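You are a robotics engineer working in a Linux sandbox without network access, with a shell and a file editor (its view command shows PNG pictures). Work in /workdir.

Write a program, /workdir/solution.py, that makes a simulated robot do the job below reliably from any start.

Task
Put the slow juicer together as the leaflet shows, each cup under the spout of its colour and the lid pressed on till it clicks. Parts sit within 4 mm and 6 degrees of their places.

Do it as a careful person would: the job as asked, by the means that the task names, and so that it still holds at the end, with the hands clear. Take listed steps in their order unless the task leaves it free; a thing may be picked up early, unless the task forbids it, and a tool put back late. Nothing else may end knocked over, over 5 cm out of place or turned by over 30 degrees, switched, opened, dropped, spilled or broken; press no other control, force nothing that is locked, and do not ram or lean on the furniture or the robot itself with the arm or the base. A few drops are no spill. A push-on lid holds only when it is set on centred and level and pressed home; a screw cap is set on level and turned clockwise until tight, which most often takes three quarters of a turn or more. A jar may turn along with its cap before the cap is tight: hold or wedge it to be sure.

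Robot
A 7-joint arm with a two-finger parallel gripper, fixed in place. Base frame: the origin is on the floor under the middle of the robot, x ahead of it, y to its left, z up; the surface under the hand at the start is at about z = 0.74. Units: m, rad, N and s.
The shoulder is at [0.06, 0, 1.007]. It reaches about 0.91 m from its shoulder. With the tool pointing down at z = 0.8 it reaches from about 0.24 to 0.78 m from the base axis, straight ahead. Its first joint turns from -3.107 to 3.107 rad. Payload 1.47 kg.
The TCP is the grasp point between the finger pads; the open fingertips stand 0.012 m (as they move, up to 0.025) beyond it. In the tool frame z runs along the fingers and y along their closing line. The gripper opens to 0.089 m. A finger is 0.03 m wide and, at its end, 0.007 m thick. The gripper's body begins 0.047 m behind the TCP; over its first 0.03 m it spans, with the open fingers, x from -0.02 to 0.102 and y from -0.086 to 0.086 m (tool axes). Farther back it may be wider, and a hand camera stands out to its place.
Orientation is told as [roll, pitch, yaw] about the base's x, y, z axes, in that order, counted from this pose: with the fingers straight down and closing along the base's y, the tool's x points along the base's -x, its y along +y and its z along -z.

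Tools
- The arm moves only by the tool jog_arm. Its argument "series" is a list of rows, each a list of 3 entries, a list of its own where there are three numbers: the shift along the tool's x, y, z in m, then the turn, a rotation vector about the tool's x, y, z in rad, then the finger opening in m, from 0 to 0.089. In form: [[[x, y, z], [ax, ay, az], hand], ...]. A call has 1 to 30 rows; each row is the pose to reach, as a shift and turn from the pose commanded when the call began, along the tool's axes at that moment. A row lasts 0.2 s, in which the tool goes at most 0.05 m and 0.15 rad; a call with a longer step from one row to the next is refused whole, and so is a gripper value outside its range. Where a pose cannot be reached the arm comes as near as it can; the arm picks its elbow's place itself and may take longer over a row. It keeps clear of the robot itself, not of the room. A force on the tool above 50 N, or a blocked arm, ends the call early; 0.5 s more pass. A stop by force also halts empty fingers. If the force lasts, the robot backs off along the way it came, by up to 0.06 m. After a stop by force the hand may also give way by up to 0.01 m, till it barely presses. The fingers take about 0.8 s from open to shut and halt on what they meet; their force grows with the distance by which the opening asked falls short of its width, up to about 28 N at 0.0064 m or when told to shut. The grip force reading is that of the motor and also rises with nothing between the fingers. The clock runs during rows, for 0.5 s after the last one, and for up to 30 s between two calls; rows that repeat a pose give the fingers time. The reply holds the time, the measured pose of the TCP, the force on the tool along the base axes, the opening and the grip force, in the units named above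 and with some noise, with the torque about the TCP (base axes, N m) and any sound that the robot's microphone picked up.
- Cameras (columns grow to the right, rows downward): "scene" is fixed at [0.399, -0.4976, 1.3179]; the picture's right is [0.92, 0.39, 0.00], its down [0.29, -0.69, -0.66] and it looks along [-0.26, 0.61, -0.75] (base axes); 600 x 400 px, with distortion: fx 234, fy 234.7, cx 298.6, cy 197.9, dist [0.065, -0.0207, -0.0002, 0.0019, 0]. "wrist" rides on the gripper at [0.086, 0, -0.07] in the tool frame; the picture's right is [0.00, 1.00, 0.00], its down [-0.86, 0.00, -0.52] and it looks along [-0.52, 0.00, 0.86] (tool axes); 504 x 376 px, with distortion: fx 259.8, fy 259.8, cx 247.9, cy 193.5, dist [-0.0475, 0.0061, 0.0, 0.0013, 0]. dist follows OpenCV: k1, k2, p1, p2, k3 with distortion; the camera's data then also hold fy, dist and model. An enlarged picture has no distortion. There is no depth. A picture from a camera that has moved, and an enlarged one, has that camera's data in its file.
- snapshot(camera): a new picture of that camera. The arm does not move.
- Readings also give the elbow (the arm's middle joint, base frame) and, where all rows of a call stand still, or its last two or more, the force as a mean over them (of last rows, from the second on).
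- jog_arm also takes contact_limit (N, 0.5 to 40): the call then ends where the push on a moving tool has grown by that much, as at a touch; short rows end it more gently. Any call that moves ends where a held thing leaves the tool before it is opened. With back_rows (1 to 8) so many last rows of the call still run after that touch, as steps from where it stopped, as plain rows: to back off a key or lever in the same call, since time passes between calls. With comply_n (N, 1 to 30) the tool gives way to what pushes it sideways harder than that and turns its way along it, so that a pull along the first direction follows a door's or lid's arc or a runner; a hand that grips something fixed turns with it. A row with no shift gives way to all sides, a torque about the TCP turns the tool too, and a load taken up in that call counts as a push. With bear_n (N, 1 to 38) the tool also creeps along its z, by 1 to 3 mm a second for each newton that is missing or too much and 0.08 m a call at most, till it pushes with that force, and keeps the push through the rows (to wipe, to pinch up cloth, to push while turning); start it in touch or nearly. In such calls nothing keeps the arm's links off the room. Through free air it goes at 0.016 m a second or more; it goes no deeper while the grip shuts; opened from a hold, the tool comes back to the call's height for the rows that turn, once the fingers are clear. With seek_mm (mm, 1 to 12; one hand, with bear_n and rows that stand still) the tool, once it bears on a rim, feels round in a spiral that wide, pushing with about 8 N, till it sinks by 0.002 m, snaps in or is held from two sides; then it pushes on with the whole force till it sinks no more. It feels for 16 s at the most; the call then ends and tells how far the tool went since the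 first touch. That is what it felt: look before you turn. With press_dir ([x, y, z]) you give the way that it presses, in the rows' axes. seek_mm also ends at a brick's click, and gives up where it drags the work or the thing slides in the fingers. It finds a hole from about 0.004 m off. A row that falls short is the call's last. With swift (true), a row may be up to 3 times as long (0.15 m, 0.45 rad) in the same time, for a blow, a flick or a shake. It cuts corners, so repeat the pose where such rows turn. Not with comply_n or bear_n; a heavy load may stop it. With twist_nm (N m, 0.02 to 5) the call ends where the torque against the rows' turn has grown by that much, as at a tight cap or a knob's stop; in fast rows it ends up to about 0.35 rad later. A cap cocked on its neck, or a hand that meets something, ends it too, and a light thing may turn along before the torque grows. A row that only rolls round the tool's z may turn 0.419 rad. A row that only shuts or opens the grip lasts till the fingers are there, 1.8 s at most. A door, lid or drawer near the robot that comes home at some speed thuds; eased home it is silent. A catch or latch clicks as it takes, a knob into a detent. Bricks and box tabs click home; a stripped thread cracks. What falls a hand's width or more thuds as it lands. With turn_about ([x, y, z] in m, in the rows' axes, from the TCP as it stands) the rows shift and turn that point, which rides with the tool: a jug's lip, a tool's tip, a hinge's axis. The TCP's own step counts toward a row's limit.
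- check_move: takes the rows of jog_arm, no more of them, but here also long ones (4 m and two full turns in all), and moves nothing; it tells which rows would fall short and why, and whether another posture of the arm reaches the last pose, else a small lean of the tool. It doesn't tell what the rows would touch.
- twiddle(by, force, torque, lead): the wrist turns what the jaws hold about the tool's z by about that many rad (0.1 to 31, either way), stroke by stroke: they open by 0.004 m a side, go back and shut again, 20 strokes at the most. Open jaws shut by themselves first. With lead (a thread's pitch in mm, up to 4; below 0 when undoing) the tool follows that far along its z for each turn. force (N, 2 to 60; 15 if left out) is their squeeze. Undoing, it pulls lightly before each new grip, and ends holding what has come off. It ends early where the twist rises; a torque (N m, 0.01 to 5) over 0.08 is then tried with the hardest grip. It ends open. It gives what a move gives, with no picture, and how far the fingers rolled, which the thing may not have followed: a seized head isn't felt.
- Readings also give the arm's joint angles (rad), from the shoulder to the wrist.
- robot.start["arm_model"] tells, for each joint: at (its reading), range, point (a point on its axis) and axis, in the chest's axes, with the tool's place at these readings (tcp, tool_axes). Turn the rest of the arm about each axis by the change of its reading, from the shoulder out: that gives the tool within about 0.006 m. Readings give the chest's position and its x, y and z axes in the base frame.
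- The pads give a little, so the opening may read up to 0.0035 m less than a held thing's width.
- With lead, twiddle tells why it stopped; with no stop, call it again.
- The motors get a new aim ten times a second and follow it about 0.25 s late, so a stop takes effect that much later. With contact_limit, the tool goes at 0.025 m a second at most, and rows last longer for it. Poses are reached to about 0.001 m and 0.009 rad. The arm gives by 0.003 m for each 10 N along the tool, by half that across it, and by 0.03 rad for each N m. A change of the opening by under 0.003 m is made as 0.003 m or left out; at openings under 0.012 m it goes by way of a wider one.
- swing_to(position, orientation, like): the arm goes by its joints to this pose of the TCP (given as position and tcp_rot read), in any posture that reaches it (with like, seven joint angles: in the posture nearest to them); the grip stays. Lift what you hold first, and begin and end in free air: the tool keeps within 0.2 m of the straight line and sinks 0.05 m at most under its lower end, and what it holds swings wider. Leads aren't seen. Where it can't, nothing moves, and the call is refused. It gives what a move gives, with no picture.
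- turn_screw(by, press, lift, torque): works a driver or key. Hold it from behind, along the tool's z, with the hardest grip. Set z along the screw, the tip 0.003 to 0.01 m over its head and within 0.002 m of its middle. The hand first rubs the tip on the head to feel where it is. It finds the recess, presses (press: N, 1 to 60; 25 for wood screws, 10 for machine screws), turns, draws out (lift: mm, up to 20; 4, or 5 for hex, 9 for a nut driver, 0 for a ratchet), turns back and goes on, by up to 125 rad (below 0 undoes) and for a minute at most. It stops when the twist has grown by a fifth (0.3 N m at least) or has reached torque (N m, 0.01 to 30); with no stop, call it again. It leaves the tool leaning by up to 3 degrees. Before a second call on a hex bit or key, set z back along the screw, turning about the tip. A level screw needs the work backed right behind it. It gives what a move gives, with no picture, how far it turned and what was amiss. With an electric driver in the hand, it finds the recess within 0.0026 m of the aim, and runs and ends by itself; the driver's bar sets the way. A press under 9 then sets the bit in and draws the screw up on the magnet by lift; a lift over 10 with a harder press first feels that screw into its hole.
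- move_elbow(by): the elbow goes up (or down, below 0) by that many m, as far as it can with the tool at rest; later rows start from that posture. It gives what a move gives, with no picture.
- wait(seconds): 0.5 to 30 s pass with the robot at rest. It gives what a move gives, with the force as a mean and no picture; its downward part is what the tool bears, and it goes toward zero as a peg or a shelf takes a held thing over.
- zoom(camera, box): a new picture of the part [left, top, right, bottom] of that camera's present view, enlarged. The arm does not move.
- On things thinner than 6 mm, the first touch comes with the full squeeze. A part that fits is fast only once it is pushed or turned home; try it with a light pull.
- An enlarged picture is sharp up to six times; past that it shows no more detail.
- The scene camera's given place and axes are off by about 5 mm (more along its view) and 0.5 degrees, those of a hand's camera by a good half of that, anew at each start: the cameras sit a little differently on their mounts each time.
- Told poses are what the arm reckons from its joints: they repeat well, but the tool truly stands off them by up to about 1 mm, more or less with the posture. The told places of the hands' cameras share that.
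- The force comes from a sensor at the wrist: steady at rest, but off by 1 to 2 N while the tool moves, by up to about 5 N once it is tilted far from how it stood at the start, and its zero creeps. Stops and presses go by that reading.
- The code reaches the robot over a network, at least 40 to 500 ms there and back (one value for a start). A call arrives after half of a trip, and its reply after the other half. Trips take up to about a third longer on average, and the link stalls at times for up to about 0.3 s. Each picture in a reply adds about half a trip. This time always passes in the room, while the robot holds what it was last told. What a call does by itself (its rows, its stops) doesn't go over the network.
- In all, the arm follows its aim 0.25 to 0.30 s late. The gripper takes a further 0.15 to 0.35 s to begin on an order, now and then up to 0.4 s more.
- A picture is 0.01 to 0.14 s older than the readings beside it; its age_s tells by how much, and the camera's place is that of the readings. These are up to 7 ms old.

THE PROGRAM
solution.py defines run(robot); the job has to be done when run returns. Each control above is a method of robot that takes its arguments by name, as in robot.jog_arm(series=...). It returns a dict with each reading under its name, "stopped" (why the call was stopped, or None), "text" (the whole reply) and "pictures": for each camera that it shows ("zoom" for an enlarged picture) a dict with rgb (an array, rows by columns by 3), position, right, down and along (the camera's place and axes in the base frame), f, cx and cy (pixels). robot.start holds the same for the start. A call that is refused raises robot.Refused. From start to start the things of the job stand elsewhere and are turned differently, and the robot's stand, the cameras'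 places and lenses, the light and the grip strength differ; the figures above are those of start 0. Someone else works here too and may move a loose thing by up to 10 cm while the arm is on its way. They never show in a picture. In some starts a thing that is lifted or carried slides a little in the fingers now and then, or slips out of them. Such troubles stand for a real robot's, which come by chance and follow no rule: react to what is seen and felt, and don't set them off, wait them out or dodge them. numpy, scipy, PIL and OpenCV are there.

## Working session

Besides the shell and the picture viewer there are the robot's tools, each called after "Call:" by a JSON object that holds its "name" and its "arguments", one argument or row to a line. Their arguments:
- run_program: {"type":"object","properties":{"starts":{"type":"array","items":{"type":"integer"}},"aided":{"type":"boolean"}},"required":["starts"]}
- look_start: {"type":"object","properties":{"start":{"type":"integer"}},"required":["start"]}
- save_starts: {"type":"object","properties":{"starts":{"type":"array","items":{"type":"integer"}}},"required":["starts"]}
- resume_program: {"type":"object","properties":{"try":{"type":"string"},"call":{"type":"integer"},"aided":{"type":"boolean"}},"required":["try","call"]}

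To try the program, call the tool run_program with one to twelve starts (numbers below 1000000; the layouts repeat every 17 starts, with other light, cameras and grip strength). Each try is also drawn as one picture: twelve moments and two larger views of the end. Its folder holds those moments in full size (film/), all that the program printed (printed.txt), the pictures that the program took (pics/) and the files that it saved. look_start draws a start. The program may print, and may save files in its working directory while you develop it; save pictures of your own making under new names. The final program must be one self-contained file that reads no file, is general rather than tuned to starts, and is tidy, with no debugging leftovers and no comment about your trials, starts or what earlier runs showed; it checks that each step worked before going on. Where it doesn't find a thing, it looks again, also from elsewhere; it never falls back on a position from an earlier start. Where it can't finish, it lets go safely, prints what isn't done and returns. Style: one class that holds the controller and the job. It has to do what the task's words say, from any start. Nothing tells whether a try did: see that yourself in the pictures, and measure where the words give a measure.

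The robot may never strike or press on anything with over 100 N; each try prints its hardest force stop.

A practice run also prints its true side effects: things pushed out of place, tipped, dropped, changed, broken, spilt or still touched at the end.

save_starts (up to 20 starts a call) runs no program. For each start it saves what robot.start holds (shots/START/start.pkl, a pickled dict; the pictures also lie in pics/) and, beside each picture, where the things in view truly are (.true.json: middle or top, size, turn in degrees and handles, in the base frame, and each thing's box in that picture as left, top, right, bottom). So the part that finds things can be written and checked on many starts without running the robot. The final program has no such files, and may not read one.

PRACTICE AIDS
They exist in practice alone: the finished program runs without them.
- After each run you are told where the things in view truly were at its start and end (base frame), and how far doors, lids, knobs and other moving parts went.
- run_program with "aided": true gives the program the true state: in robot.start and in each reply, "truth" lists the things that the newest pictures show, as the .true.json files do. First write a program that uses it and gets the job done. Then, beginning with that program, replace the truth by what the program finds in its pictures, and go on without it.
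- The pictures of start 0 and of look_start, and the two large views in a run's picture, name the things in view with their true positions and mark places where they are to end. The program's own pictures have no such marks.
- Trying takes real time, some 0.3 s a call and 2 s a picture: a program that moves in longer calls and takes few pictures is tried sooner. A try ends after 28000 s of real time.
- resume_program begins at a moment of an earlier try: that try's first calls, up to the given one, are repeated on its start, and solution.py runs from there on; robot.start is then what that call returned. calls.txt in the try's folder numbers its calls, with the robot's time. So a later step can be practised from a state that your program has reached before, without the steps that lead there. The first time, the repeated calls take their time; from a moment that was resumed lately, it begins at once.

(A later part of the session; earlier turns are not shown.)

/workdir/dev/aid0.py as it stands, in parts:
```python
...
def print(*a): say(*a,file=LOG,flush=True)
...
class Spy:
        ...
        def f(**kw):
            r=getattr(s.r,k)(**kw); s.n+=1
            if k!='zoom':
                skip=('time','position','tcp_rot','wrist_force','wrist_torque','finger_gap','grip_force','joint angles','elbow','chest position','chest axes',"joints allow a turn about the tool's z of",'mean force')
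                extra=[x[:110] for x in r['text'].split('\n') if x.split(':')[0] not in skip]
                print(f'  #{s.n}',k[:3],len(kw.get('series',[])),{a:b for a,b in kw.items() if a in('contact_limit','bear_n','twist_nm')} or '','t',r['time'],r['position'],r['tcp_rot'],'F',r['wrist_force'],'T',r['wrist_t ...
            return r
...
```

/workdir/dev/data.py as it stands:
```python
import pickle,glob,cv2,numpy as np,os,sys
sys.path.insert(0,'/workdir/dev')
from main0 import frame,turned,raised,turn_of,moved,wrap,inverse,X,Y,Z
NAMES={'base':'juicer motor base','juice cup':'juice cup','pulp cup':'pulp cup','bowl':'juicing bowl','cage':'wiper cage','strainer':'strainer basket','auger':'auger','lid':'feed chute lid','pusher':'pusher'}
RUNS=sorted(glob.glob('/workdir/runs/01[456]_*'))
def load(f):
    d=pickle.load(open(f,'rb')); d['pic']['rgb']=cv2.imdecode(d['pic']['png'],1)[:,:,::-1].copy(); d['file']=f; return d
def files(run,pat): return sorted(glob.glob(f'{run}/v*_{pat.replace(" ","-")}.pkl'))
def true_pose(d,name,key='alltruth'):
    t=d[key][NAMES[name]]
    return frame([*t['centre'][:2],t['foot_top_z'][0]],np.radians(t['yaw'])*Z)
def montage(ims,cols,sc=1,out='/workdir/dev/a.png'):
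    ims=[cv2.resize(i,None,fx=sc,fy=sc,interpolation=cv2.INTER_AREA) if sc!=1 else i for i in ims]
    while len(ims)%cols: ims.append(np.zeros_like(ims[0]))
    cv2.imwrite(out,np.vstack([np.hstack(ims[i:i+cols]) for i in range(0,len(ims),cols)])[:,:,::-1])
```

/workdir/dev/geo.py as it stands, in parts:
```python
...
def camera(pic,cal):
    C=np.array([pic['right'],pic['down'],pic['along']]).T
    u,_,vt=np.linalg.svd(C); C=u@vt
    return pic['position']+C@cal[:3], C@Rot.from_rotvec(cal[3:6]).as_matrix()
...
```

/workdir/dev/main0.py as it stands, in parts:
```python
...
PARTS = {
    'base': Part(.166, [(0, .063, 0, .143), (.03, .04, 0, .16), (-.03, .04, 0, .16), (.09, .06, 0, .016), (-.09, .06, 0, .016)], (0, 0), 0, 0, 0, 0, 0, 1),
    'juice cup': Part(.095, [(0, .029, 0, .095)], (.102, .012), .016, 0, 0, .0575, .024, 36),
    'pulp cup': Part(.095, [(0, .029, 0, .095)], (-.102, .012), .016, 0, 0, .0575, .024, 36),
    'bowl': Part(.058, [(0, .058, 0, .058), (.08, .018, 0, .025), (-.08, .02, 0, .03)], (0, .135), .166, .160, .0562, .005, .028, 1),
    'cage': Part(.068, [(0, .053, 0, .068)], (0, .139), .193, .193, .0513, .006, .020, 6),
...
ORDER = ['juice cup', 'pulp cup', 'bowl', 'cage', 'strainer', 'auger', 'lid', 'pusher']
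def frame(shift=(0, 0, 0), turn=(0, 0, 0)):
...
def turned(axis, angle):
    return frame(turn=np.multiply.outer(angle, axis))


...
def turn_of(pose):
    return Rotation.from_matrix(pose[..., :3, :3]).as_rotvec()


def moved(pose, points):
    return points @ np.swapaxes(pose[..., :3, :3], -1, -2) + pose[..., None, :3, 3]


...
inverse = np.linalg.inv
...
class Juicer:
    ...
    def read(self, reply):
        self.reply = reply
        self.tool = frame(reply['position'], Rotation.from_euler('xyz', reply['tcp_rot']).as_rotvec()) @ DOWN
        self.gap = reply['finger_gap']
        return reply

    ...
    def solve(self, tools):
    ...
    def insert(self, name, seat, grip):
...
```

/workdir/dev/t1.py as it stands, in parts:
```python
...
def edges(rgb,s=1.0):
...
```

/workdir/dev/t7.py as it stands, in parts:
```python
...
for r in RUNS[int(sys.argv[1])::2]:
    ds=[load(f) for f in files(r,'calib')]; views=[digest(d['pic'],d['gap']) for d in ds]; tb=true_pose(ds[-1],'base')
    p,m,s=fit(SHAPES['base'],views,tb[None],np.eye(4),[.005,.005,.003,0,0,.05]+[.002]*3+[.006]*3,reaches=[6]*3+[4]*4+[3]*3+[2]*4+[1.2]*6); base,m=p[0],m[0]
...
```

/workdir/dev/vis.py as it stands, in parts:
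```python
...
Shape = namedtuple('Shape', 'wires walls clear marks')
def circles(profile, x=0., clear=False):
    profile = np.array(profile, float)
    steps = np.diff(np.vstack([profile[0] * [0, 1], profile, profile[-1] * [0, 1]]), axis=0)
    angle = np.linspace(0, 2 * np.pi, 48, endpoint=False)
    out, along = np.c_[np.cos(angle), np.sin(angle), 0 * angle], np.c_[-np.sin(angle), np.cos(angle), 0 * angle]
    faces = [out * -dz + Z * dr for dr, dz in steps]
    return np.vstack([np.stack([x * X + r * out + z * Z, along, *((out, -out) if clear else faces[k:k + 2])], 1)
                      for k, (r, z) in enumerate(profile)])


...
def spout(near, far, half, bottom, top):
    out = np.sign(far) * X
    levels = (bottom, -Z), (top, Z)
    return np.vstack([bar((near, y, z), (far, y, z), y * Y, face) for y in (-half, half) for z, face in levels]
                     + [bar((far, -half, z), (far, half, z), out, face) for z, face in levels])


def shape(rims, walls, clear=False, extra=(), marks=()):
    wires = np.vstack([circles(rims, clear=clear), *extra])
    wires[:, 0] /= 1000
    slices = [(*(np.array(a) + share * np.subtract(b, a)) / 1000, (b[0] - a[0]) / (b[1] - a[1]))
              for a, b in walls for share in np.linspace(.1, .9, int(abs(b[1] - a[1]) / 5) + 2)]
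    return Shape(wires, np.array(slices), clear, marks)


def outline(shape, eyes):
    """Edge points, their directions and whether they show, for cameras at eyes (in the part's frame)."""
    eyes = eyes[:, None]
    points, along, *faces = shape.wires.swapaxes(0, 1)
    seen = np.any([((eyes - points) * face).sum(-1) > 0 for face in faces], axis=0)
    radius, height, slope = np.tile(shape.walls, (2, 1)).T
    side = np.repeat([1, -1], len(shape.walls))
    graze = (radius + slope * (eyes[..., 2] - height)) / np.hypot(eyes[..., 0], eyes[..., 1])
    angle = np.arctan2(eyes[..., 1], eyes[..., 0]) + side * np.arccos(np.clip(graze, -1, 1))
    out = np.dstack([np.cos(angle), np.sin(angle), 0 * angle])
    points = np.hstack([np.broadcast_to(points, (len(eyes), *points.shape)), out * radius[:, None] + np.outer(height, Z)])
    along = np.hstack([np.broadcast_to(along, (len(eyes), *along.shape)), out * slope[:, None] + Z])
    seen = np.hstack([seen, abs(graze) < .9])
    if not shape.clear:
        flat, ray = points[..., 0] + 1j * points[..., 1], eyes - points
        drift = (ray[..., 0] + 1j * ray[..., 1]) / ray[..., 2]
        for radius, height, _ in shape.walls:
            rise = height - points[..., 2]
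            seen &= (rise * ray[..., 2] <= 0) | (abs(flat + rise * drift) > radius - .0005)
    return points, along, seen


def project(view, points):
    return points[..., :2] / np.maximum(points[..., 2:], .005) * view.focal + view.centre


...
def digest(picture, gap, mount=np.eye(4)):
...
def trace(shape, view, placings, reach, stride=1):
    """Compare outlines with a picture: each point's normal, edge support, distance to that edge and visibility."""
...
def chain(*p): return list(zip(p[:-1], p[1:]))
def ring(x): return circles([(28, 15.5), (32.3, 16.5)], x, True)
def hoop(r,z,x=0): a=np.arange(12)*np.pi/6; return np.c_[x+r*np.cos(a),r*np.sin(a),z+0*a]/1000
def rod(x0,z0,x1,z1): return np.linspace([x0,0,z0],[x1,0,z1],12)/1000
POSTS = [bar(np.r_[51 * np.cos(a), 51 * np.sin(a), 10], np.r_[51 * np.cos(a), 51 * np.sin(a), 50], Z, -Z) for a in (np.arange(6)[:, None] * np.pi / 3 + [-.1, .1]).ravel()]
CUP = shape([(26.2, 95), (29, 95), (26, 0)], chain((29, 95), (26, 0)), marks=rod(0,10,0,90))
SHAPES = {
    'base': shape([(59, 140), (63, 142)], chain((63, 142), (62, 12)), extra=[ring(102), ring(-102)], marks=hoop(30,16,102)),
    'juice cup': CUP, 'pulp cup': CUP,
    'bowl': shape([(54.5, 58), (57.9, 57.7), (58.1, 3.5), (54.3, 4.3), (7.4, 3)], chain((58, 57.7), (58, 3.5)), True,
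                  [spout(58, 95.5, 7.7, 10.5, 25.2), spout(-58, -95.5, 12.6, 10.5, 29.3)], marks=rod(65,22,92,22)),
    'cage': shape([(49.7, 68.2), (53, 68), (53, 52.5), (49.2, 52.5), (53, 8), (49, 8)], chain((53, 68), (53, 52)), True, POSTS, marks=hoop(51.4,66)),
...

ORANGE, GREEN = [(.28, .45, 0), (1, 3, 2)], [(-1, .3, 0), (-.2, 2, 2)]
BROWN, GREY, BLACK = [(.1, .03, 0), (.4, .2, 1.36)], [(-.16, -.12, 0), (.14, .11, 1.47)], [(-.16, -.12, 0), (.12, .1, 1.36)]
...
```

View /workdir/dev/a.png

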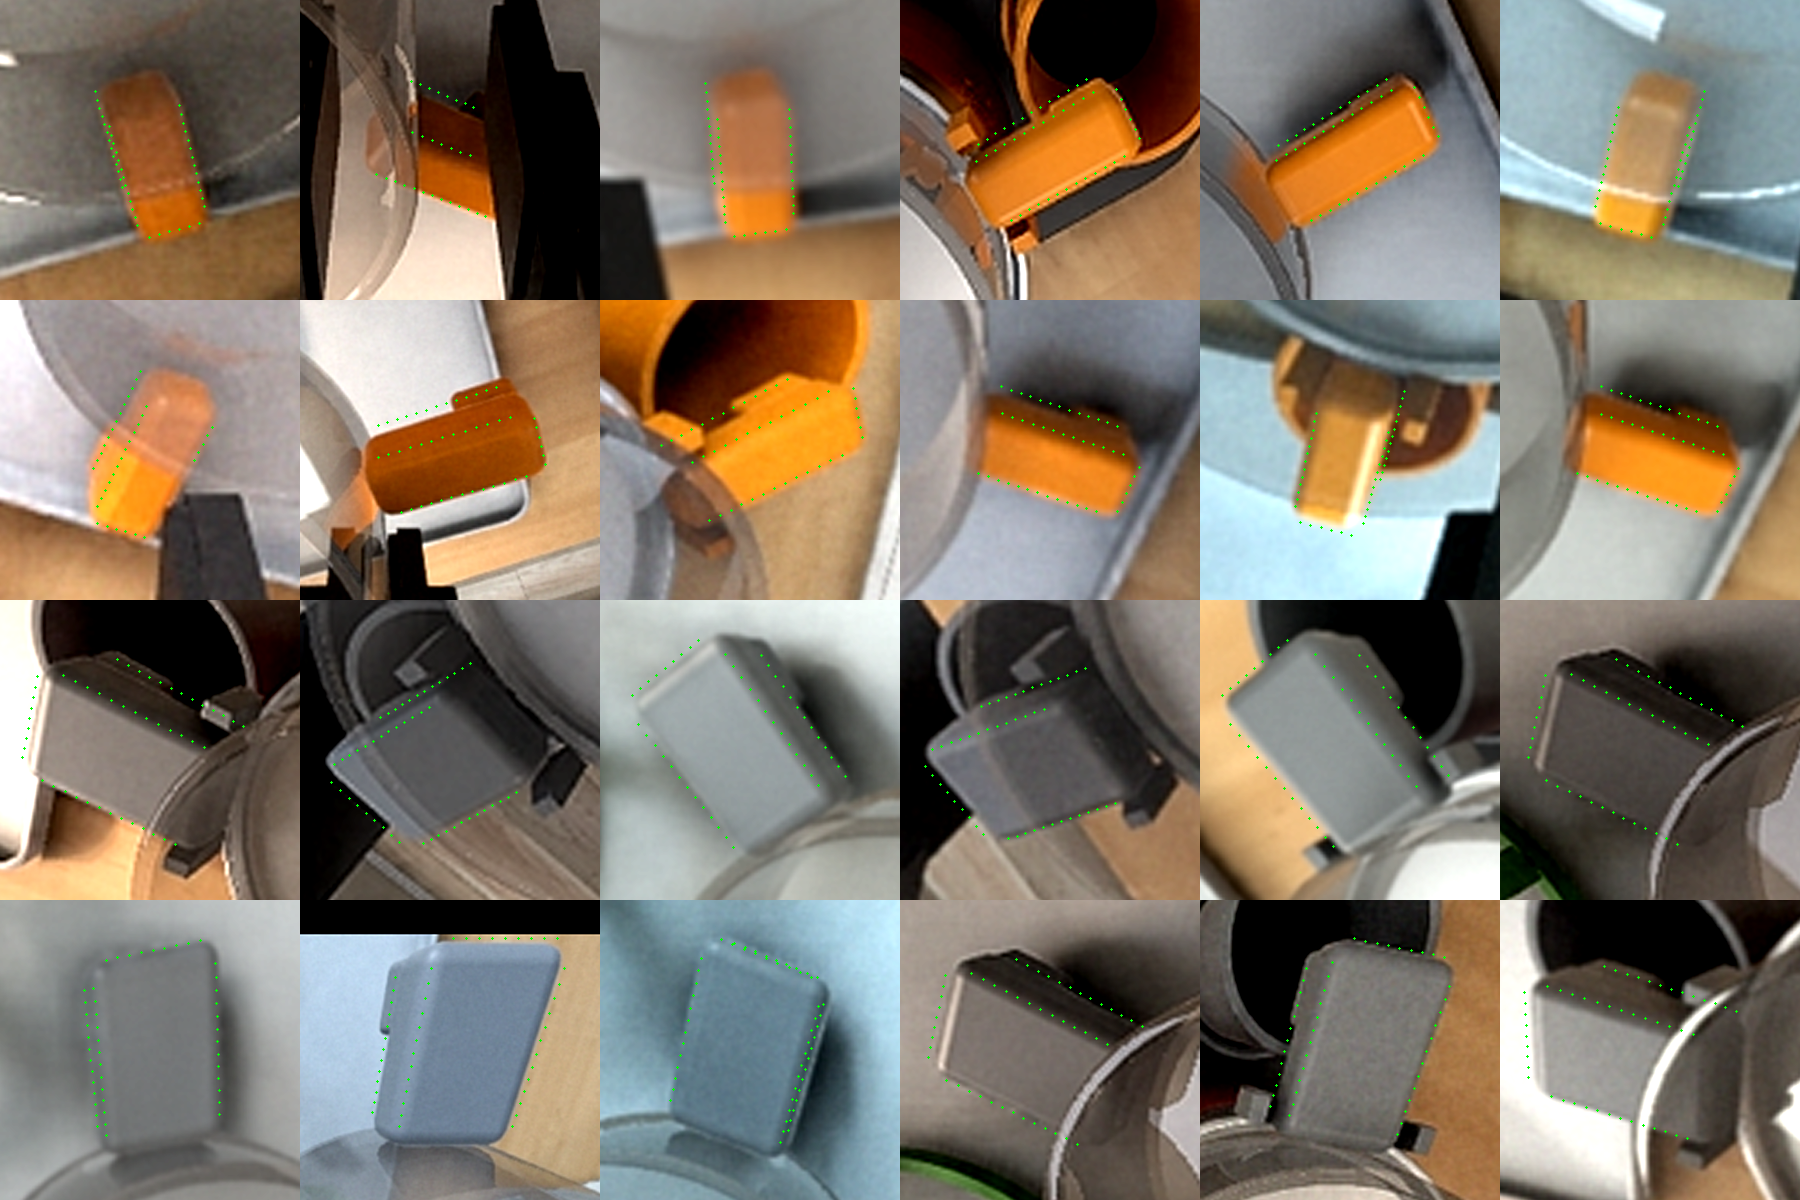

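```bash
cd /workdir/dev && cat > t11.py <<'E'
from data import *
from vis import *
import vis
from scipy.optimize import minimize
res=pickle.load(open('res0.pkl','rb'))+pickle.load(open('res1.pkl','rb'))
R=[r for r in res if r['n']=='bowl' and r['tag'] in('look','near','lift','hover') and r['q']>.1]
items=[]
for r in R:
    d=load(r['f']); v=digest(d['pic'],d['gap'],r['m']); p=r['p']@turned(Z,-np.radians(r['dy'])); items.append((v,inverse(v.camera@r['m'])@p))
def sc(x,side,reach,mode):
    w=spout(side*60,side*x[0],x[1],x[2],x[3]); w[:,0]/=1000; tot=0; n=0
    for v,pl in items:
        eye=inverse(pl)[:3,3]; f=((eye-w[:,None,0])*w[:,2:]).sum(-1)>0
        sh=Shape(w,np.zeros((0,3)),True,None); _,_,sup,_,seen=trace(sh,v,pl[None],reach)
        k=(f[:,0]!=f[:,1]) if mode else np.ones(len(w),bool)
        tot+=(sup[0]*k).sum(); n+=(seen[0]*k).sum()
    return tot/n
for mode in (0,1):
  for side,x in ((1,[95,7.2,15,25]),(-1,[95,12,14,29])):
    x=np.array(x,float)
    for reach in (2,1.2):
        o=minimize(lambda x:-sc(x,side,reach,mode),x,method='Nelder-Mead',options=dict(initial_simplex=np.vstack([x,x+np.eye(4)*1.2]),xatol=.1,fatol=.001)); x=o.x
    print(mode,side,x.round(1),-o.fun)
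E
python t11.py; python - <<'E'
import sys; sys.path.insert(0,'/workdir/dev')
from data import *
from main0 import ORDER
res=pickle.load(open('/workdir/dev/res0.pkl','rb'))+pickle.load(open('/workdir/dev/res1.pkl','rb'))
for n in ORDER:
  for tag in ('look','near','lift','hover','down','after'):
    E=[];T=[]
    for r in res:
        if r['n']==n and r['tag']==tag and r['q']>.09:
            t=pickle.load(open(r['f'],'rb'))['tool']; yh=t[:3,1]*[1,1,0]; yh/=np.linalg.norm(yh); xh=np.cross(Z,yh)
            e=r['e']-r['eb']*(tag in('hover','down','after')); E.append([e@xh,e@yh]); T.append(np.degrees([r['p'][:3,2]@xh,r['p'][:3,2]@yh]))
    print(n,tag,np.mean(E,0).round(1),np.std(E,0).round(1),'tilt',np.mean(T,0).round(1),np.std(T,0).round(1))
E
```

```text
0 1 [95.3  7.2 14.1 26.5] 0.4132448249104579
0 -1 [95.5 12.3 11.9 28.2] 0.308893069964938
1 1 [95.6  7.6 14.6 26. ] 0.4613184744737978
1 -1 [95.7 13.2 13.2 26.8] 0.35257940409306116
juice cup look [-0.  0.] [0.6 0.5] tilt [0. 0.] [0. 0.]
juice cup near [ 0.6 -0. ] [0.6 0.6] tilt [0. 0.] [0. 0.]
juice cup lift [0.7 0.1] [0.5 0.5] tilt [-0.3  0. ] [0.2 0.2]
juice cup hover [1.  0.1] [0.6 0.6] tilt [-1.1 -0. ] [2.  0.7]
juice cup down [ 1.8 -0.1] [0.7 0.8] tilt [-0.7 -0.1] [0.4 0.2]
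juice cup after [1.1 0. ] [0.5 0.6] tilt [-0.9 -0. ] [0.3 0.1]
pulp cup look [ 0. -0.] [0.5 0.5] tilt [0. 0.] [0. 0.]
pulp cup near [0.4 0. ] [0.4 0.6] tilt [0. 0.] [0. 0.]
pulp cup lift [0.8 0. ] [0.5 0.5] tilt [-0.3  0. ] [0.2 0.1]
pulp cup hover [1.1 0.2] [0.6 0.7] tilt [-1.3 -0.1] [2.3 0.4]
pulp cup down [1.7 0.1] [0.7 0.7] tilt [-0.5 -0. ] [0.4 0.2]
pulp cup after [1.2 0.5] [0.7 0.5] tilt [-0.9 -0. ] [0.2 0.1]
bowl look [ 0.4 -0.3] [0.6 0.7] tilt [0. 0.] [0. 0.]
bowl near [ 0.6 -0.3] [0.5 0.6] tilt [0. 0.] [0. 0.]
bowl lift [ 0.5 -0. ] [0.5 0.7] tilt [ 0.2 -0.3] [0.5 0.9]
bowl hover [0.7 0.1] [0.5 0.5] tilt [ 0.4 -0.1] [0.2 0.3]
bowl down [1.1 0.3] [1.  0.7] tilt [ 0.1 -0.2] [0.4 0.3]
bowl after [0.6 0.1] [0.5 0.7] tilt [ 0.1 -0.1] [0.2 0.2]
cage look [-0.  -0.3] [0.7 0.6] tilt [0. 0.] [0. 0.]
cage near [ 0.1 -0.4] [0.5 0.5] tilt [0. 0.] [0. 0.]
cage lift [ 0.2 -0.4] [0.6 0.6] tilt [-0.6  0.3] [1.4 0.7]
cage hover [0.7 0.1] [0.6 0.7] tilt [-0.2  0.1] [0.3 0.3]
cage down [0.6 0.3] [0.6 0.7] tilt [-0.   0.1] [0.3 0.3]
cage after [0.2 0.2] [0.4 0.7] tilt [-0.1  0. ] [0.1 0.1]
strainer look [ 0. -0.] [0.7 0.6] tilt [0. 0.] [0. 0.]
strainer near [ 0.1 -0.1] [0.6 0.6] tilt [0. 0.] [0. 0.]
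strainer lift [0.6 0. ] [0.5 0.5] tilt [-0.3 -0. ] [0.4 0.3]
strainer hover [0.7 0.4] [0.5 0.6] tilt [-0.3 -0.1] [0.3 0.3]
strainer down [0.9 0.5] [0.4 0.7] tilt [-0.4 -0. ] [0.4 0.4]
strainer after [0.3 0.3] [0.5 0.5] tilt [-0.1 -0. ] [0.1 0.1]
auger look [-0.1  0. ] [0.5 0.5] tilt [0. 0.] [0. 0.]
auger near [0.1 0. ] [0.4 0.5] tilt [0. 0.] [0. 0.]
auger lift [ 0.4 -0.3] [0.4 0.5] tilt [-0.1  0.3] [0.2 0.2]
auger hover [0.6 0.2] [0.6 0.6] tilt [-0.3  0.3] [0.4 0.3]
auger down [0.8 0.2] [0.6 0.5] tilt [-0.3  0.4] [0.3 0.3]
auger after [0.6 0.3] [0.4 0.6] tilt [-0.1  0.2] [0.1 0.1]
lid look [-0.2  0.2] [1.  0.9] tilt [0. 0.] [0. 0.]
lid near [-0.   0.2] [0.8 0.8] tilt [0. 0.] [0. 0.]
lid lift [ 0.2 -0.1] [0.5 0.6] tilt [-0.8  0.1] [1.3 0.2]
lid hover [0.4 0.2] [0.6 0.5] tilt [-0.7  0.1] [1.2 0.3]
lid down [0.4 0.3] [0.6 0.5] tilt [-0.2  0.1] [0.6 0.3]
lid after [-0.   0.4] [0.5 0.4] tilt [-0.1  0.1] [0.1 0.1]
pusher look [-0.4 -0. ] [0.4 0.5] tilt [0. 0.] [0. 0.]
pusher near [-0.1 -0.1] [0.5 0.6] tilt [0. 0.] [0. 0.]
pusher lift [-0.1 -0.1] [0.4 0.5] tilt [0.3 0. ] [0.3 0.2]
pusher hover [0.1 0.4] [0.5 0.6] tilt [0.1 0. ] [0.4 0.3]
pusher down [0.1 0.5] [0.6 0.5] tilt [0.1 0. ] [0.3 0.3]
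pusher after [0.1 0.5] [0.4 0.5] tilt [0.  0.1] [0.3 0.1]
```

```bash
cd /workdir/dev && cat > t12.py <<'E'
from data import *
from vis import *
from main0 import ORDER
# joint adjustment: circle (r,z) of every part + per-run mount, poses held near the truth
RIMS={'base':[(59,140),(63,142),(28,15.5),(32.3,16.5)],'cup':[(26.2,95),(29,95),(26,0)],'bowl':[(54.5,58),(57.9,57.7),(58.1,3.5),(54.3,4.3),(7.4,3)],
'cage':[(49.7,68.2),(53,68),(53,52.5),(49.2,52.5),(53,8),(49,8)],'strainer':[(42.6,82),(47,82),(47,64)],'auger':[(9,91),(11,89),(11,70),(28.1,56)],
'lid':[(21.5,123),(25.4,125),(25.4,56),(56.2,55),(57,14.5),(62.6,15.5),(62.6,4)],'pusher':[(22.2,88),(26.1,84),(26,66),(20,66),(20,0)]}
key=lambda n:'cup' if 'cup' in n else n
cal=pickle.load(open('cal.pkl','rb')); mounts={r:cal[r][1] for r in RUNS}
off={};k=0
for n,v in RIMS.items(): off[n]=k; k+=2*len(v)
NP=k; x=np.concatenate([np.ravel(v) for v in RIMS.values()]).astype(float); x0=x.copy()
def make(n,x):
    r=x[off[key(n)]:off[key(n)]+2*len(RIMS[key(n)])].reshape(-1,2); s=SHAPES[n]
    w=np.vstack([circles(r[:2]),circles(r[2:],102,True),circles(r[2:],-102,True)]) if n=='base' else circles(r,clear=s.clear)
    w[:,0]/=1000; idx=np.repeat([0,1,2,3,2,3] if n=='base' else np.arange(len(r)),48)
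    return Shape(w,s.walls,s.clear,None),idx
items=[]
for r in RUNS:
    for n in ['base']+ORDER:
        for f in (files(r,'calib') if n=='base' else files(r,n+'_*')):
            tag=f[:-4].split('_')[-1]; d=load(f)
            if NAMES[n] not in d['truth'] or tag not in('calib','look','near','lift','after') or d['truth'][NAMES[n]]['tilt']>0 or (tag=='after' and 'cup' in n): continue
            v=digest(d['pic'],d['gap'],mounts[r]); p=true_pose(d,n)
            p[2,3]=(d['truth'][NAMES[n]]['centre'][2]-PARTS[n].height/2+p[2,3]+d['truth'][NAMES[n]]['foot_top_z'][1]-PARTS[n].height)/3
            items.append([r,n,v._replace(colours=None,edges=v.edges.astype(np.float16)),p,np.zeros(3)])
print(len(items))
for it,reach in enumerate([3,3,2,2,1.5,1.5,1.2,1.2,1.2,1.2]):
    N=NP+6*len(RUNS); H=np.zeros((N,N)); g=np.zeros(N); back=[]; sup_by={}
    for item in items:
        r,n,v,p,dp=item; v=v._replace(edges=v.edges.astype(np.float32)); sh,idx=make(n,x); M=len(idx); m=mounts[r]; pp=frame(dp/1e3)@p
        pl=inverse(v.camera@m)@pp; pts,nor,sup,shift,seen=(a[0,:M] for a in trace(sh,v,pl[None],reach))
        f0=project(v,moved(pl,pts)); D=lambda q:((project(v,q)-f0)*nor).sum(-1)
        J=np.zeros((M,N+3)); out=np.cross(sh.wires[:,1],Z)
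        J[np.arange(M),off[key(n)]+2*idx]=D(moved(pl,pts+out*1e-4))*10; J[np.arange(M),off[key(n)]+2*idx+1]=D(moved(pl,pts+Z*1e-4))*10
        for j in range(6):
            e=np.eye(6)[j]*1e-4; J[:,NP+6*RUNS.index(r)+j]=D(moved(inverse(v.camera@m@frame(e[:3],e[3:]))@pp,pts))*10
        for j in range(3): J[:,N+j]=D(moved(inverse(v.camera@m)@frame(np.eye(3)[j]*1e-4)@pp,pts))*10
        w=.3*sup; h=(J.T*w)@J; b=(J.T*w)@shift
        A=inverse(h[N:,N:]+np.eye(3)/.5**2); bb=b[N:]-dp/.5**2
        H+=h[:N,:N]-h[:N,N:]@A@h[N:,:N]; g+=b[:N]-h[:N,N:]@A@bb; back.append((A,bb,h[N:,:N]))
        for c in range(idx.max()+1): sup_by.setdefault((key(n),c),[]).append((sup[idx==c].sum(),seen[idx==c].sum()))
    pri=np.r_[np.full(NP,1.5),np.tile([2,2,2,5,5,5],len(RUNS))]**-2.; cur=np.r_[x-x0,np.concatenate([np.r_[mounts[r][:3,3],turn_of(mounts[r])]*1e3 for r in RUNS])]
    dx=np.linalg.solve(H+np.diag(pri),g-pri*cur); x+=dx[:NP]
    for i,r in enumerate(RUNS): e=dx[NP+6*i:NP+6*i+6]/1e3; mounts[r]=mounts[r]@frame(e[:3],e[3:])
    for item,(A,bb,hx) in zip(items,back): item[4]=item[4]+A@(bb-hx@dx)
for n in RIMS: print(n,[(round(float(a),1),round(float(b),1),round(float(np.divide(*np.sum(sup_by[n,c],0)+1e-6)),2)) for c,(a,b) in enumerate(x[off[n]:off[n]+2*len(RIMS[n])].reshape(-1,2))])
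dm=np.array([np.r_[(inverse(cal[r][1])@mounts[r])[:3,3],turn_of(inverse(cal[r][1])@mounts[r])]*1e3 for r in RUNS]); print('mount change',dm.mean(0).round(2),dm.std(0).round(2))
am=np.array([np.r_[mounts[r][:3,3],turn_of(mounts[r])]*1e3 for r in RUNS]); print('mount',am.mean(0).round(2),am.std(0).round(2))
print('pose resid',np.std([i[4] for i in items],0)); pickle.dump(mounts,open('mounts.pkl','wb'))
E
time python t12.py
```

```text
609
base [(58.9, 140.5, 0.61), (62.7, 142.0, 0.55), (27.8, 15.9, 0.56), (32.1, 17.8, 0.6)]
cup [(26.0, 95.1, 0.69), (28.8, 95.2, 0.57), (26.9, 1.9, 0.52)]
bowl [(55.3, 59.2, 0.33), (57.8, 57.5, 0.37), (57.5, 1.0, 0.33), (54.4, 4.1, 0.32), (7.3, 2.6, 0.32)]
cage [(49.5, 68.3, 0.51), (52.7, 68.1, 0.61), (51.7, 49.3, 0.3), (48.8, 52.4, 0.4), (52.9, 8.0, 0.42), (48.9, 8.0, 0.44)]
strainer [(42.5, 82.0, 0.68), (46.6, 82.1, 0.56), (46.7, 64.1, 0.63)]
auger [(9.0, 91.5, 0.54), (11.0, 89.2, 0.56), (11.0, 70.5, 0.5), (28.0, 56.5, 0.35)]
lid [(21.4, 123.4, 0.24), (25.4, 124.9, 0.36), (25.3, 56.5, 0.27), (55.8, 55.5, 0.42), (56.9, 14.4, 0.3), (62.5, 15.6, 0.48), (62.1, 5.2, 0.29)]
pusher [(22.0, 88.3, 0.46), (25.9, 84.1, 0.61), (25.9, 66.1, 0.57), (20.0, 66.0, 1.0), (20.2, 3.3, 0.33)]
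mount change [-0.04 -0.15  0.49 -0.14  0.51 -0.13] [0.55 0.4  0.58 1.07 2.21 3.85]
mount [-0.2   0.79 -0.12 -1.55  1.04 -0.07] [1.95 1.88 2.37 2.78 3.77 3.98]
pose resid [0.34152451 0.34214602 0.15911702]
real	0m36.810s
user	0m53.880s
sys	0m2.128s
```

```bash
cd /workdir/dev && python - <<'E'
s=open('vis.py').read()
s=s.replace("""    steps = np.diff(np.vstack([profile[0] * [0, 1], profile, profile[-1] * [0, 1]]), axis=0)""","""    steps = np.diff(np.vstack([profile[-1], profile, profile[0]]), axis=0)""")
a=s.index('def shape('); b=s.index('def outline')
s=s[:a]+'''def shape(wires, walls, clear=False, marks=()):
    wires = np.vstack(wires)
    wires[:, 0] /= 1000
    slices = [(*(np.array(a) + share * np.subtract(b, a)) / 1000, (b[0] - a[0]) / (b[1] - a[1]))
              for a, b in zip(walls[:-1], walls[1:]) if a[1] != b[1] for share in np.linspace(.1, .9, int(abs(b[1] - a[1]) / 5) + 2)]
    return Shape(wires, np.array(slices), clear, marks)


'''+s[b:]
a=s.index('CUP = '); b=s.index('ORANGE, GREEN')
s=s[:a]+'''CUP = shape([circles([(26, 95), (28.8, 95), (26.9, 2)])], [(28.8, 95), (26.9, 2)], marks=rod(0,10,0,90))
SHAPES = {
    'base': shape([circles([(58.9, 140.5), (62.7, 142)], clear=True), ring(102), ring(-102)], [(62.7, 142), (62, 12)], marks=hoop(30,16,102)),
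    'juice cup': CUP, 'pulp cup': CUP,
    'bowl': shape([circles([(54.6, 58), (57.8, 57.5), (57.5, 1), (54.4, 4.1), (7.3, 2.6)], clear=True),
                   spout(60, 95.3, 7.3, 14.3, 26.3), spout(-60, -95.5, 12.5, 12.3, 28)], [(57.8, 57), (57.8, 1)], True, marks=rod(65,22,92,22)),
    'cage': shape([circles([(49.5, 68.2), (52.7, 68.1), (52.7, 52), (48.9, 52.3)]), circles([(48.9, 8), (52.9, 8), (52.9, 0), (48.9, 0)]), *POSTS], [(52.7, 68), (52.7, 52)], True, marks=hoop(51.4,66)),
    'strainer': shape([circles([(42.5, 82), (46.7, 82), (46.7, 64), (30, 1)])], [(46.7, 82), (46.7, 64), (44, 64), (30, 1)], marks=hoop(44.8,80)),
    'auger': shape([circles([(9, 91.4), (11, 89.2), (11, 70.4), (28, 56.4)])], [(11, 89), (11, 70), (28, 56), (30.5, 50), (27, 20), (22, 0)], marks=hoop(19,55)),
    'lid': shape([circles([(21.4, 123.4), (25.4, 125), (25.4, 56.4), (55.8, 55.5), (56.9, 14.4), (62.5, 15.6), (62.2, 5)], clear=True)], [(25.4, 124), (25.4, 56)], True, marks=hoop(60,12)),
    'pusher': shape([circles([(22, 88.2), (25.9, 84), (25.9, 66), (20, 66), (20.1, 3)])], [(25.9, 84), (25.9, 66), (20, 66), (20, 3)], marks=rod(0,10,0,85)),
}

'''+s[b:]
s=s.replace("circles([(28, 15.5), (32.3, 16.5)], x, True)","circles([(27.8, 16), (32.1, 17.5)], x, True)")
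open('vis.py','w').write(s)
s=open('t7.py').read()
s=s.replace("ds=[load(f) for f in files(r,'calib')]","ds=[load(f) for f in files(r,'survey')[:4]+files(r,'calib')]")
open('t7.py','w').write(s)
E
cat > t13.py <<'E'
from data import *
from main0 import ORDER
res=pickle.load(open('/workdir/dev/res0.pkl','rb'))+pickle.load(open('/workdir/dev/res1.pkl','rb'))
for n in ORDER:
  row=[]
  for tag in ('look','lift','hover','down','after'):
    E=[];T=[];Yw=[]
    for r in res:
        if r['n']==n and r['tag']==tag and r['q']>.09:
            t=pickle.load(open(r['f'],'rb'))['tool']; yh=t[:3,1]*[1,1,0]; yh/=np.linalg.norm(yh); xh=np.cross(Z,yh)
            e=r['e']-r['eb']*(tag in('hover','down','after')); E.append([e@xh,e@yh]); Yw.append(r['dy'])
    row.append(f"{tag} {np.mean(E,0).round(1)}±{np.std(E,0).round(1)}"+(f" y{np.sort(np.abs(Yw))[-3:].round(1)}" if n=='bowl' else ''))
  print(n,' '.join(row))
print('base',np.array([r['eb'] for r in res if r['tag']=='after' and r['n']=='lid']).std(0))
E
export OMP_NUM_THREADS=1 OPENBLAS_NUM_THREADS=1; (python t7.py 0 & python t7.py 1; wait); python t13.py
```

```text
juice cup look [-0. -0.]±[0.7 0.6] lift [ 0.2 -0. ]±[0.6 0.5] hover [ 0.5 -0. ]±[0.6 0.8] down [ 0.8 -0.2]±[0.5 0.7] after [ 0.7 -0. ]±[0.7 0.6]
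pulp cup look [ 0.1 -0.1]±[0.5 0.6] lift [ 0.3 -0.1]±[0.6 0.5] hover [0.5 0.1]±[0.6 0.7] down [0.9 0. ]±[0.7 0.7] after [0.6 0.4]±[0.7 0.6]
bowl look [ 0.3 -0.3]±[0.5 0.6] y[0.4 0.5 0.7] lift [ 0.3 -0.1]±[0.6 0.6] y[0.4 0.4 0.5] hover [0.6 0. ]±[0.5 0.5] y[0.6 0.7 0.8] down [1.  0.2]±[1.  0.7] y[1.2 1.7 3.3] after [0.5 0. ]±[0.5 0.7] y[0.8 1.  1.8]
cage look [ 0.2 -0.3]±[0.7 0.5] lift [ 0.1 -0.4]±[0.6 0.5] hover [ 0.5 -0. ]±[0.5 0.6] down [0.5 0.2]±[0.5 0.5] after [0.3 0.2]±[0.3 0.5]
strainer look [ 0.2 -0. ]±[0.7 0.5] lift [ 0.3 -0.1]±[0.5 0.5] hover [0.6 0.3]±[0.4 0.5] down [0.9 0.4]±[0.5 0.7] after [0.5 0.3]±[0.4 0.5]
auger look [-0.2 -0. ]±[0.6 0.5] lift [ 0.1 -0.4]±[0.4 0.5] hover [0.5 0.1]±[0.5 0.5] down [0.7 0.1]±[0.5 0.5] after [0.5 0.3]±[0.4 0.6]
lid look [-0.2  0.1]±[1.  0.9] lift [ 0.4 -0.2]±[0.6 0.6] hover [0.5 0.2]±[0.5 0.5] down [0.5 0.3]±[0.5 0.5] after [0.1 0.4]±[0.4 0.4]
pusher look [-0.1 -0.1]±[0.5 0.5] lift [ 0.3 -0.2]±[0.4 0.5] hover [0.5 0.4]±[0.5 0.5] down [0.6 0.4]±[0.6 0.5] after [0.1 0.5]±[0.4 0.4]
base [0.64372117 0.7171605  0.57563389]
```

```bash
cd /workdir && python - <<'E'
import glob,pickle,numpy as np,collections,re
g=collections.defaultdict(list)
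for f in glob.glob('runs/01[456]_*/v*_lift.pkl')+glob.glob('runs/01[456]_*/v*_hover.pkl'):
    g[f.split('_')[-2]].append(pickle.load(open(f,'rb'))['gap'])
for k,v in g.items(): print(k,np.round([min(v),np.median(v),max(v)],4))
E
grep -h -A3 "left the" runs/01[456]_*/log.txt | cut -c1-330 | head -24; grep -h "^down.*False" runs/01[456]_*/log.txt | sort | awk '{print}' | cut -c1-70 | head -50; sed -n 1,12p runs/016_start25/calls.txt | cut -c1-200
```

```text
juice-cup [0.0562 0.057  0.0573]
pulp-cup [0.0562 0.0572 0.0576]
strainer [0.0064 0.0068 0.0068]
pusher [0.0511 0.0516 0.052 ]
auger [0.0212 0.0217 0.0221]
cage [0.0054 0.006  0.0061]
lid [0.05   0.0506 0.0508]
bowl [0.0051 0.0052 0.0058]
  #217 jog 9  t 394.1 [0.558, 0.0545, 1.1665] [0.002, -0.004, -3.105] F [0.3, 0.0, -0.3] T [0.0, 0.08, -0.01] g 0.0188 q [-0.04, 1.27, 0.07] ['heard: thud', 'stopped in row 8: the held thing left the tool; the commanded pose is now the measured one']
SEARCH pusher
  #218 swi 0  t 395.7 [0.5582, 0.0552, 1.159] [0.002, 0.396, -3.032] F [0.2, 0.1, -0.1] T [0.0, 0.05, -0.02] g 0.0 q [-0.04, 1.86, 0.01] 
  #219 jog 2  t 396.9 [0.5579, 0.0539, 1.1499] [-0.004, 0.401, -3.035] F [0.0, 0.1, 0.2] T [0.01, 0.06, -0.01] g 0.0728 q [-0.04, 1.9, 0.01] 
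down auger False left [ 0.   0.7 15.7]
down auger False left [ 0.3 -0.1 16.4]
down auger False left [ 0.4  0.3 16.6]
down auger False left [ 0.6  0.  16.4]
down auger False left [ 0.6 -0.4 16.5]
down auger False left [-0.1  0.2 16.3]
down auger False left [-0.3  0.2 16.9]
down auger False left [-0.4  0.  16.4]
down bowl False left [ 0.3 -0.8  4.6]
down bowl False left [-0.3  0.5  7.5]
down juice cup False left [-0.6 -0.4  0.6]
down pulp cup False left [0.4 0.1 7.3]
1 3.7 s swing_to
2 4.8 s jog_arm
3 4.9 s zoom
4 7.3 s swing_to
5 9.2 s jog_arm
6 9.3 s zoom
7 11.7 s swing_to
8 13.5 s jog_arm
9 13.7 s zoom
10 15.4 s swing_to
11 16.5 s jog_arm
12 16.6 s zoom
```

```bash
cd /workdir && grep -n -B7 -A4 "^down pulp cup False\|^down bowl False" runs/01[456]_*/log.txt | cut -c1-290 | sed 's/runs\/01._//'; echo; grep -n -B4 -A3 "^LOST" runs/01[456]_*/log.txt | cut -c1-260| sed 's/runs\/01._//'
```

```text
start25/log.txt-94-  #95 jog 14  t 149.5 [0.5669, 0.1062, 0.9957] [-0.002, 0.002, -2.798] F [0.1, 0.1, -1.7] T [-0.11, -0.02, -0.01] g 0.0053 q [-0.09, 1.78, -0.15] 
start25/log.txt-95-  #96 jog 3  t 150.7 [0.5671, 0.1075, 0.9802] [0.002, 0.002, -2.789] F [0.2, -0.2, -1.4] T [-0.07, 0.0, 0.0] g 0.0053 q [-0.09, 1.82, -0.15] 
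start25/log.txt-96-hover bowl in hand d(tool x,y; up) [ 0.7  1.6 -0.5] tilt 0 dyaw -1.2
start25/log.txt-97-  #98 jog 5 {'contact_limit': 5} t 152.6 [0.5659, 0.1091, 0.9677] [0.002, 0.002, -2.789] F [0.0, -0.3, -1.4] T [-0.06, -0.03, -0.01] g 0.0053 q [-0.09, 1.85, -0.15] 
start25/log.txt-98-  #99 jog 2  t 153.7 [0.5657, 0.1079, 0.9668] [-0.005, -0.007, -2.798] F [-0.1, 0.0, -1.3] T [-0.1, -0.05, 0.01] g 0.0053 q [-0.09, 1.84, -0.15] 
start25/log.txt-99-  #100 jog 2  t 154.7 [0.5664, 0.109, 0.9671] [0.0, 0.007, -2.789] F [0.1, 0.1, -1.3] T [-0.12, -0.03, 0.0] g 0.0053 q [-0.09, 1.85, -0.15] 
start25/log.txt-100-  #101 jog 20 {'contact_limit': 4} t 159.1 [0.5663, 0.1076, 0.9347] [0.004, -0.002, -2.789] F [1.4, -0.3, -1.5] T [-0.05, -0.08, 0.02] g 0.0053 q [-0.09, 1.91, -0.15] ['stopped in row 19: the force on the tool changed by as much as was asked; the commanded pose
start25/log.txt:101:down bowl False left [ 0.3 -0.8  4.6]
start25/log.txt-102-down bowl in hand d(tool x,y; up) [-0.1 -0.   0.6] tilt 1 dyaw -1.2
start25/log.txt-103-  #103 jog 2  t 160.9 [0.5653, 0.1077, 0.9352] [0.004, -0.002, -2.798] F [0.1, 0.0, 0.2] T [-0.01, 0.02, 0.0] g 0.027 q [-0.09, 1.91, -0.14] 
start25/log.txt-104-  #104 jog 6  t 162.8 [0.5658, 0.1079, 0.9754] [0.004, -0.002, -2.798] F [0.1, -0.2, 0.3] T [0.04, 0.01, 0.0] g 0.027 q [-0.09, 1.83, -0.14] 
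start25/log.txt-105-  #105 jog 3  t 164.1 [0.566, 0.1078, 1.0152] [0.004, -0.002, -2.798] F [0.1, -0.3, 0.3] T [0.05, 0.0, 0.0] g 0.027 q [-0.08, 1.74, -0.14] 
--
start50/log.txt-55-  #60 jog 2  t 108.0 [0.7981, 0.1171, 1.0186] [0.017, 0.296, -2.828] F [0.1, -0.2, -0.3] T [0.02, 0.02, 0.01] g 0.0572 q [-0.04, 0.66, -0.18] 
start50/log.txt-56-hover pulp cup in hand d(tool x,y; up) [ 1.  -0.1 -0.4] tilt 7 dyaw -0.8
start50/log.txt-57-  #62 jog 16 {'contact_limit': 5} t 112.5 [0.7974, 0.1166, 0.9389] [0.01, 0.234, -2.831] F [0.2, 0.0, -0.6] T [0.0, 0.04, 0.0] g 0.0572 q [-0.04, 0.82, -0.18] 
start50/log.txt-58-  #63 jog 15 {'contact_limit': 5} t 116.4 [0.7973, 0.1168, 0.8684] [-0.005, 0.166, -2.824] F [0.2, 0.0, -0.9] T [-0.02, 0.04, -0.01] g 0.0572 q [-0.04, 0.76, -0.19] 
start50/log.txt-59-low pulp cup in hand d(tool x,y; up) [ 1.7 -0.1  0.3] tilt 1 dyaw -0.2
start50/log.txt-60-  #65 jog 5 {'contact_limit': 5} t 118.7 [0.7959, 0.1161, 0.8541] [0.002, 0.176, -2.831] F [0.1, 0.1, -0.7] T [-0.02, 0.0, -0.01] g 0.0572 q [-0.04, 0.86, -0.19] 
start50/log.txt-61-  #66 jog 7 {'contact_limit': 4} t 120.5 [0.7963, 0.1162, 0.8512] [0.002, 0.173, -2.832] F [2.4, 0.4, 0.3] T [-0.02, 0.18, -0.05] g 0.0572 q [-0.04, 0.85, -0.18] ['stopped in row 5: the force on the tool changed by as much as was asked; the commanded pose now li
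start50/log.txt:62:down pulp cup False left [0.4 0.1 7.3]
start50/log.txt-63-down pulp cup in hand d(tool x,y; up) [-0.4  0.  -0.8] tilt 0 dyaw -0.7
start50/log.txt-64-  #68 jog 2  t 122.8 [0.7961, 0.1164, 0.8511] [0.0, 0.168, -2.826] F [3.9, 0.7, -0.2] T [-0.03, 0.24, -0.09] g 0.0796 q [-0.04, 0.83, -0.19] 
start50/log.txt-65-  #69 jog 5  t 124.6 [0.7953, 0.1158, 0.8873] [0.002, 0.173, -2.824] F [0.3, -0.1, -0.4] T [0.01, 0.03, 0.0] g 0.0796 q [-0.04, 0.78, -0.19] 
start50/log.txt-66-  #70 jog 4  t 126.3 [0.7947, 0.1156, 0.9499] [0.004, 0.218, -2.824] F [0.1, 0.0, -0.2] T [0.0, 0.02, -0.01] g 0.0796 q [-0.03, 0.74, -0.19] 
--
start50/log.txt-80-  #83 jog 21  t 152.6 [0.7072, 0.1574, 0.9949] [0.002, 0.173, 2.932] F [0.3, 0.2, -1.9] T [0.06, 0.04, -0.02] g 0.0058 q [-0.36, 1.22, 0.39] 
start50/log.txt-81-  #84 jog 3  t 154.0 [0.7069, 0.1574, 0.9804] [0.002, 0.173, 2.934] F [0.0, -0.2, -2.1] T [0.11, -0.01, 0.0] g 0.0058 q [-0.36, 1.26, 0.38] 
start50/log.txt-82-hover bowl in hand d(tool x,y; up) [ 1.   0.9 -0.7] tilt 1 dyaw 1.9
start50/log.txt-83-  #86 jog 5 {'contact_limit': 5} t 156.3 [0.7069, 0.1571, 0.9654] [0.002, 0.183, 2.932] F [0.0, -0.1, -1.8] T [0.09, -0.01, -0.01] g 0.0058 q [-0.36, 1.32, 0.39] 
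start50/log.txt-84-  #87 jog 2  t 157.5 [0.7069, 0.158, 0.966] [-0.002, 0.171, 2.932] F [0.3, -0.1, -1.9] T [0.09, 0.04, 0.0] g 0.0058 q [-0.36, 1.3, 0.38] 
start50/log.txt-85-  #88 jog 2  t 158.8 [0.7065, 0.1566, 0.9655] [-0.002, 0.169, 2.932] F [0.2, 0.0, -1.9] T [0.08, 0.02, -0.01] g 0.0058 q [-0.36, 1.3, 0.38] 
start50/log.txt-86-  #89 jog 20 {'contact_limit': 4} t 163.3 [0.7064, 0.1578, 0.9366] [0.002, 0.174, 2.927] F [-0.4, 0.1, -1.8] T [0.08, -0.02, -0.17] g 0.0058 q [-0.35, 1.36, 0.39] ['stopped in row 18: the force on the tool changed by as much as was asked; the commanded pose now 
start50/log.txt:87:down bowl False left [-0.3  0.5  7.5]
start50/log.txt-88-down bowl in hand d(tool x,y; up) [-0.2  0.6 -0.9] tilt 1 dyaw 1.3
start50/log.txt-89-  #91 jog 2  t 165.6 [0.7067, 0.1569, 0.9358] [-0.003, 0.18, 2.927] F [-0.2, -0.4, -0.3] T [0.04, -0.02, 0.0] g 0.0266 q [-0.35, 1.38, 0.39] 
start50/log.txt-90-  #92 jog 6  t 167.6 [0.7065, 0.1572, 0.9766] [-0.003, 0.181, 2.927] F [0.1, 0.0, 0.0] T [0.0, 0.02, -0.01] g 0.0266 q [-0.35, 1.29, 0.39] 
start50/log.txt-91-  #93 jog 3  t 169.1 [0.7069, 0.1575, 1.0162] [-0.003, 0.181, 2.927] F [0.2, 0.0, -0.4] T [-0.01, 0.03, -0.01] g 0.0266 q [-0.35, 1.18, 0.4] 
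```

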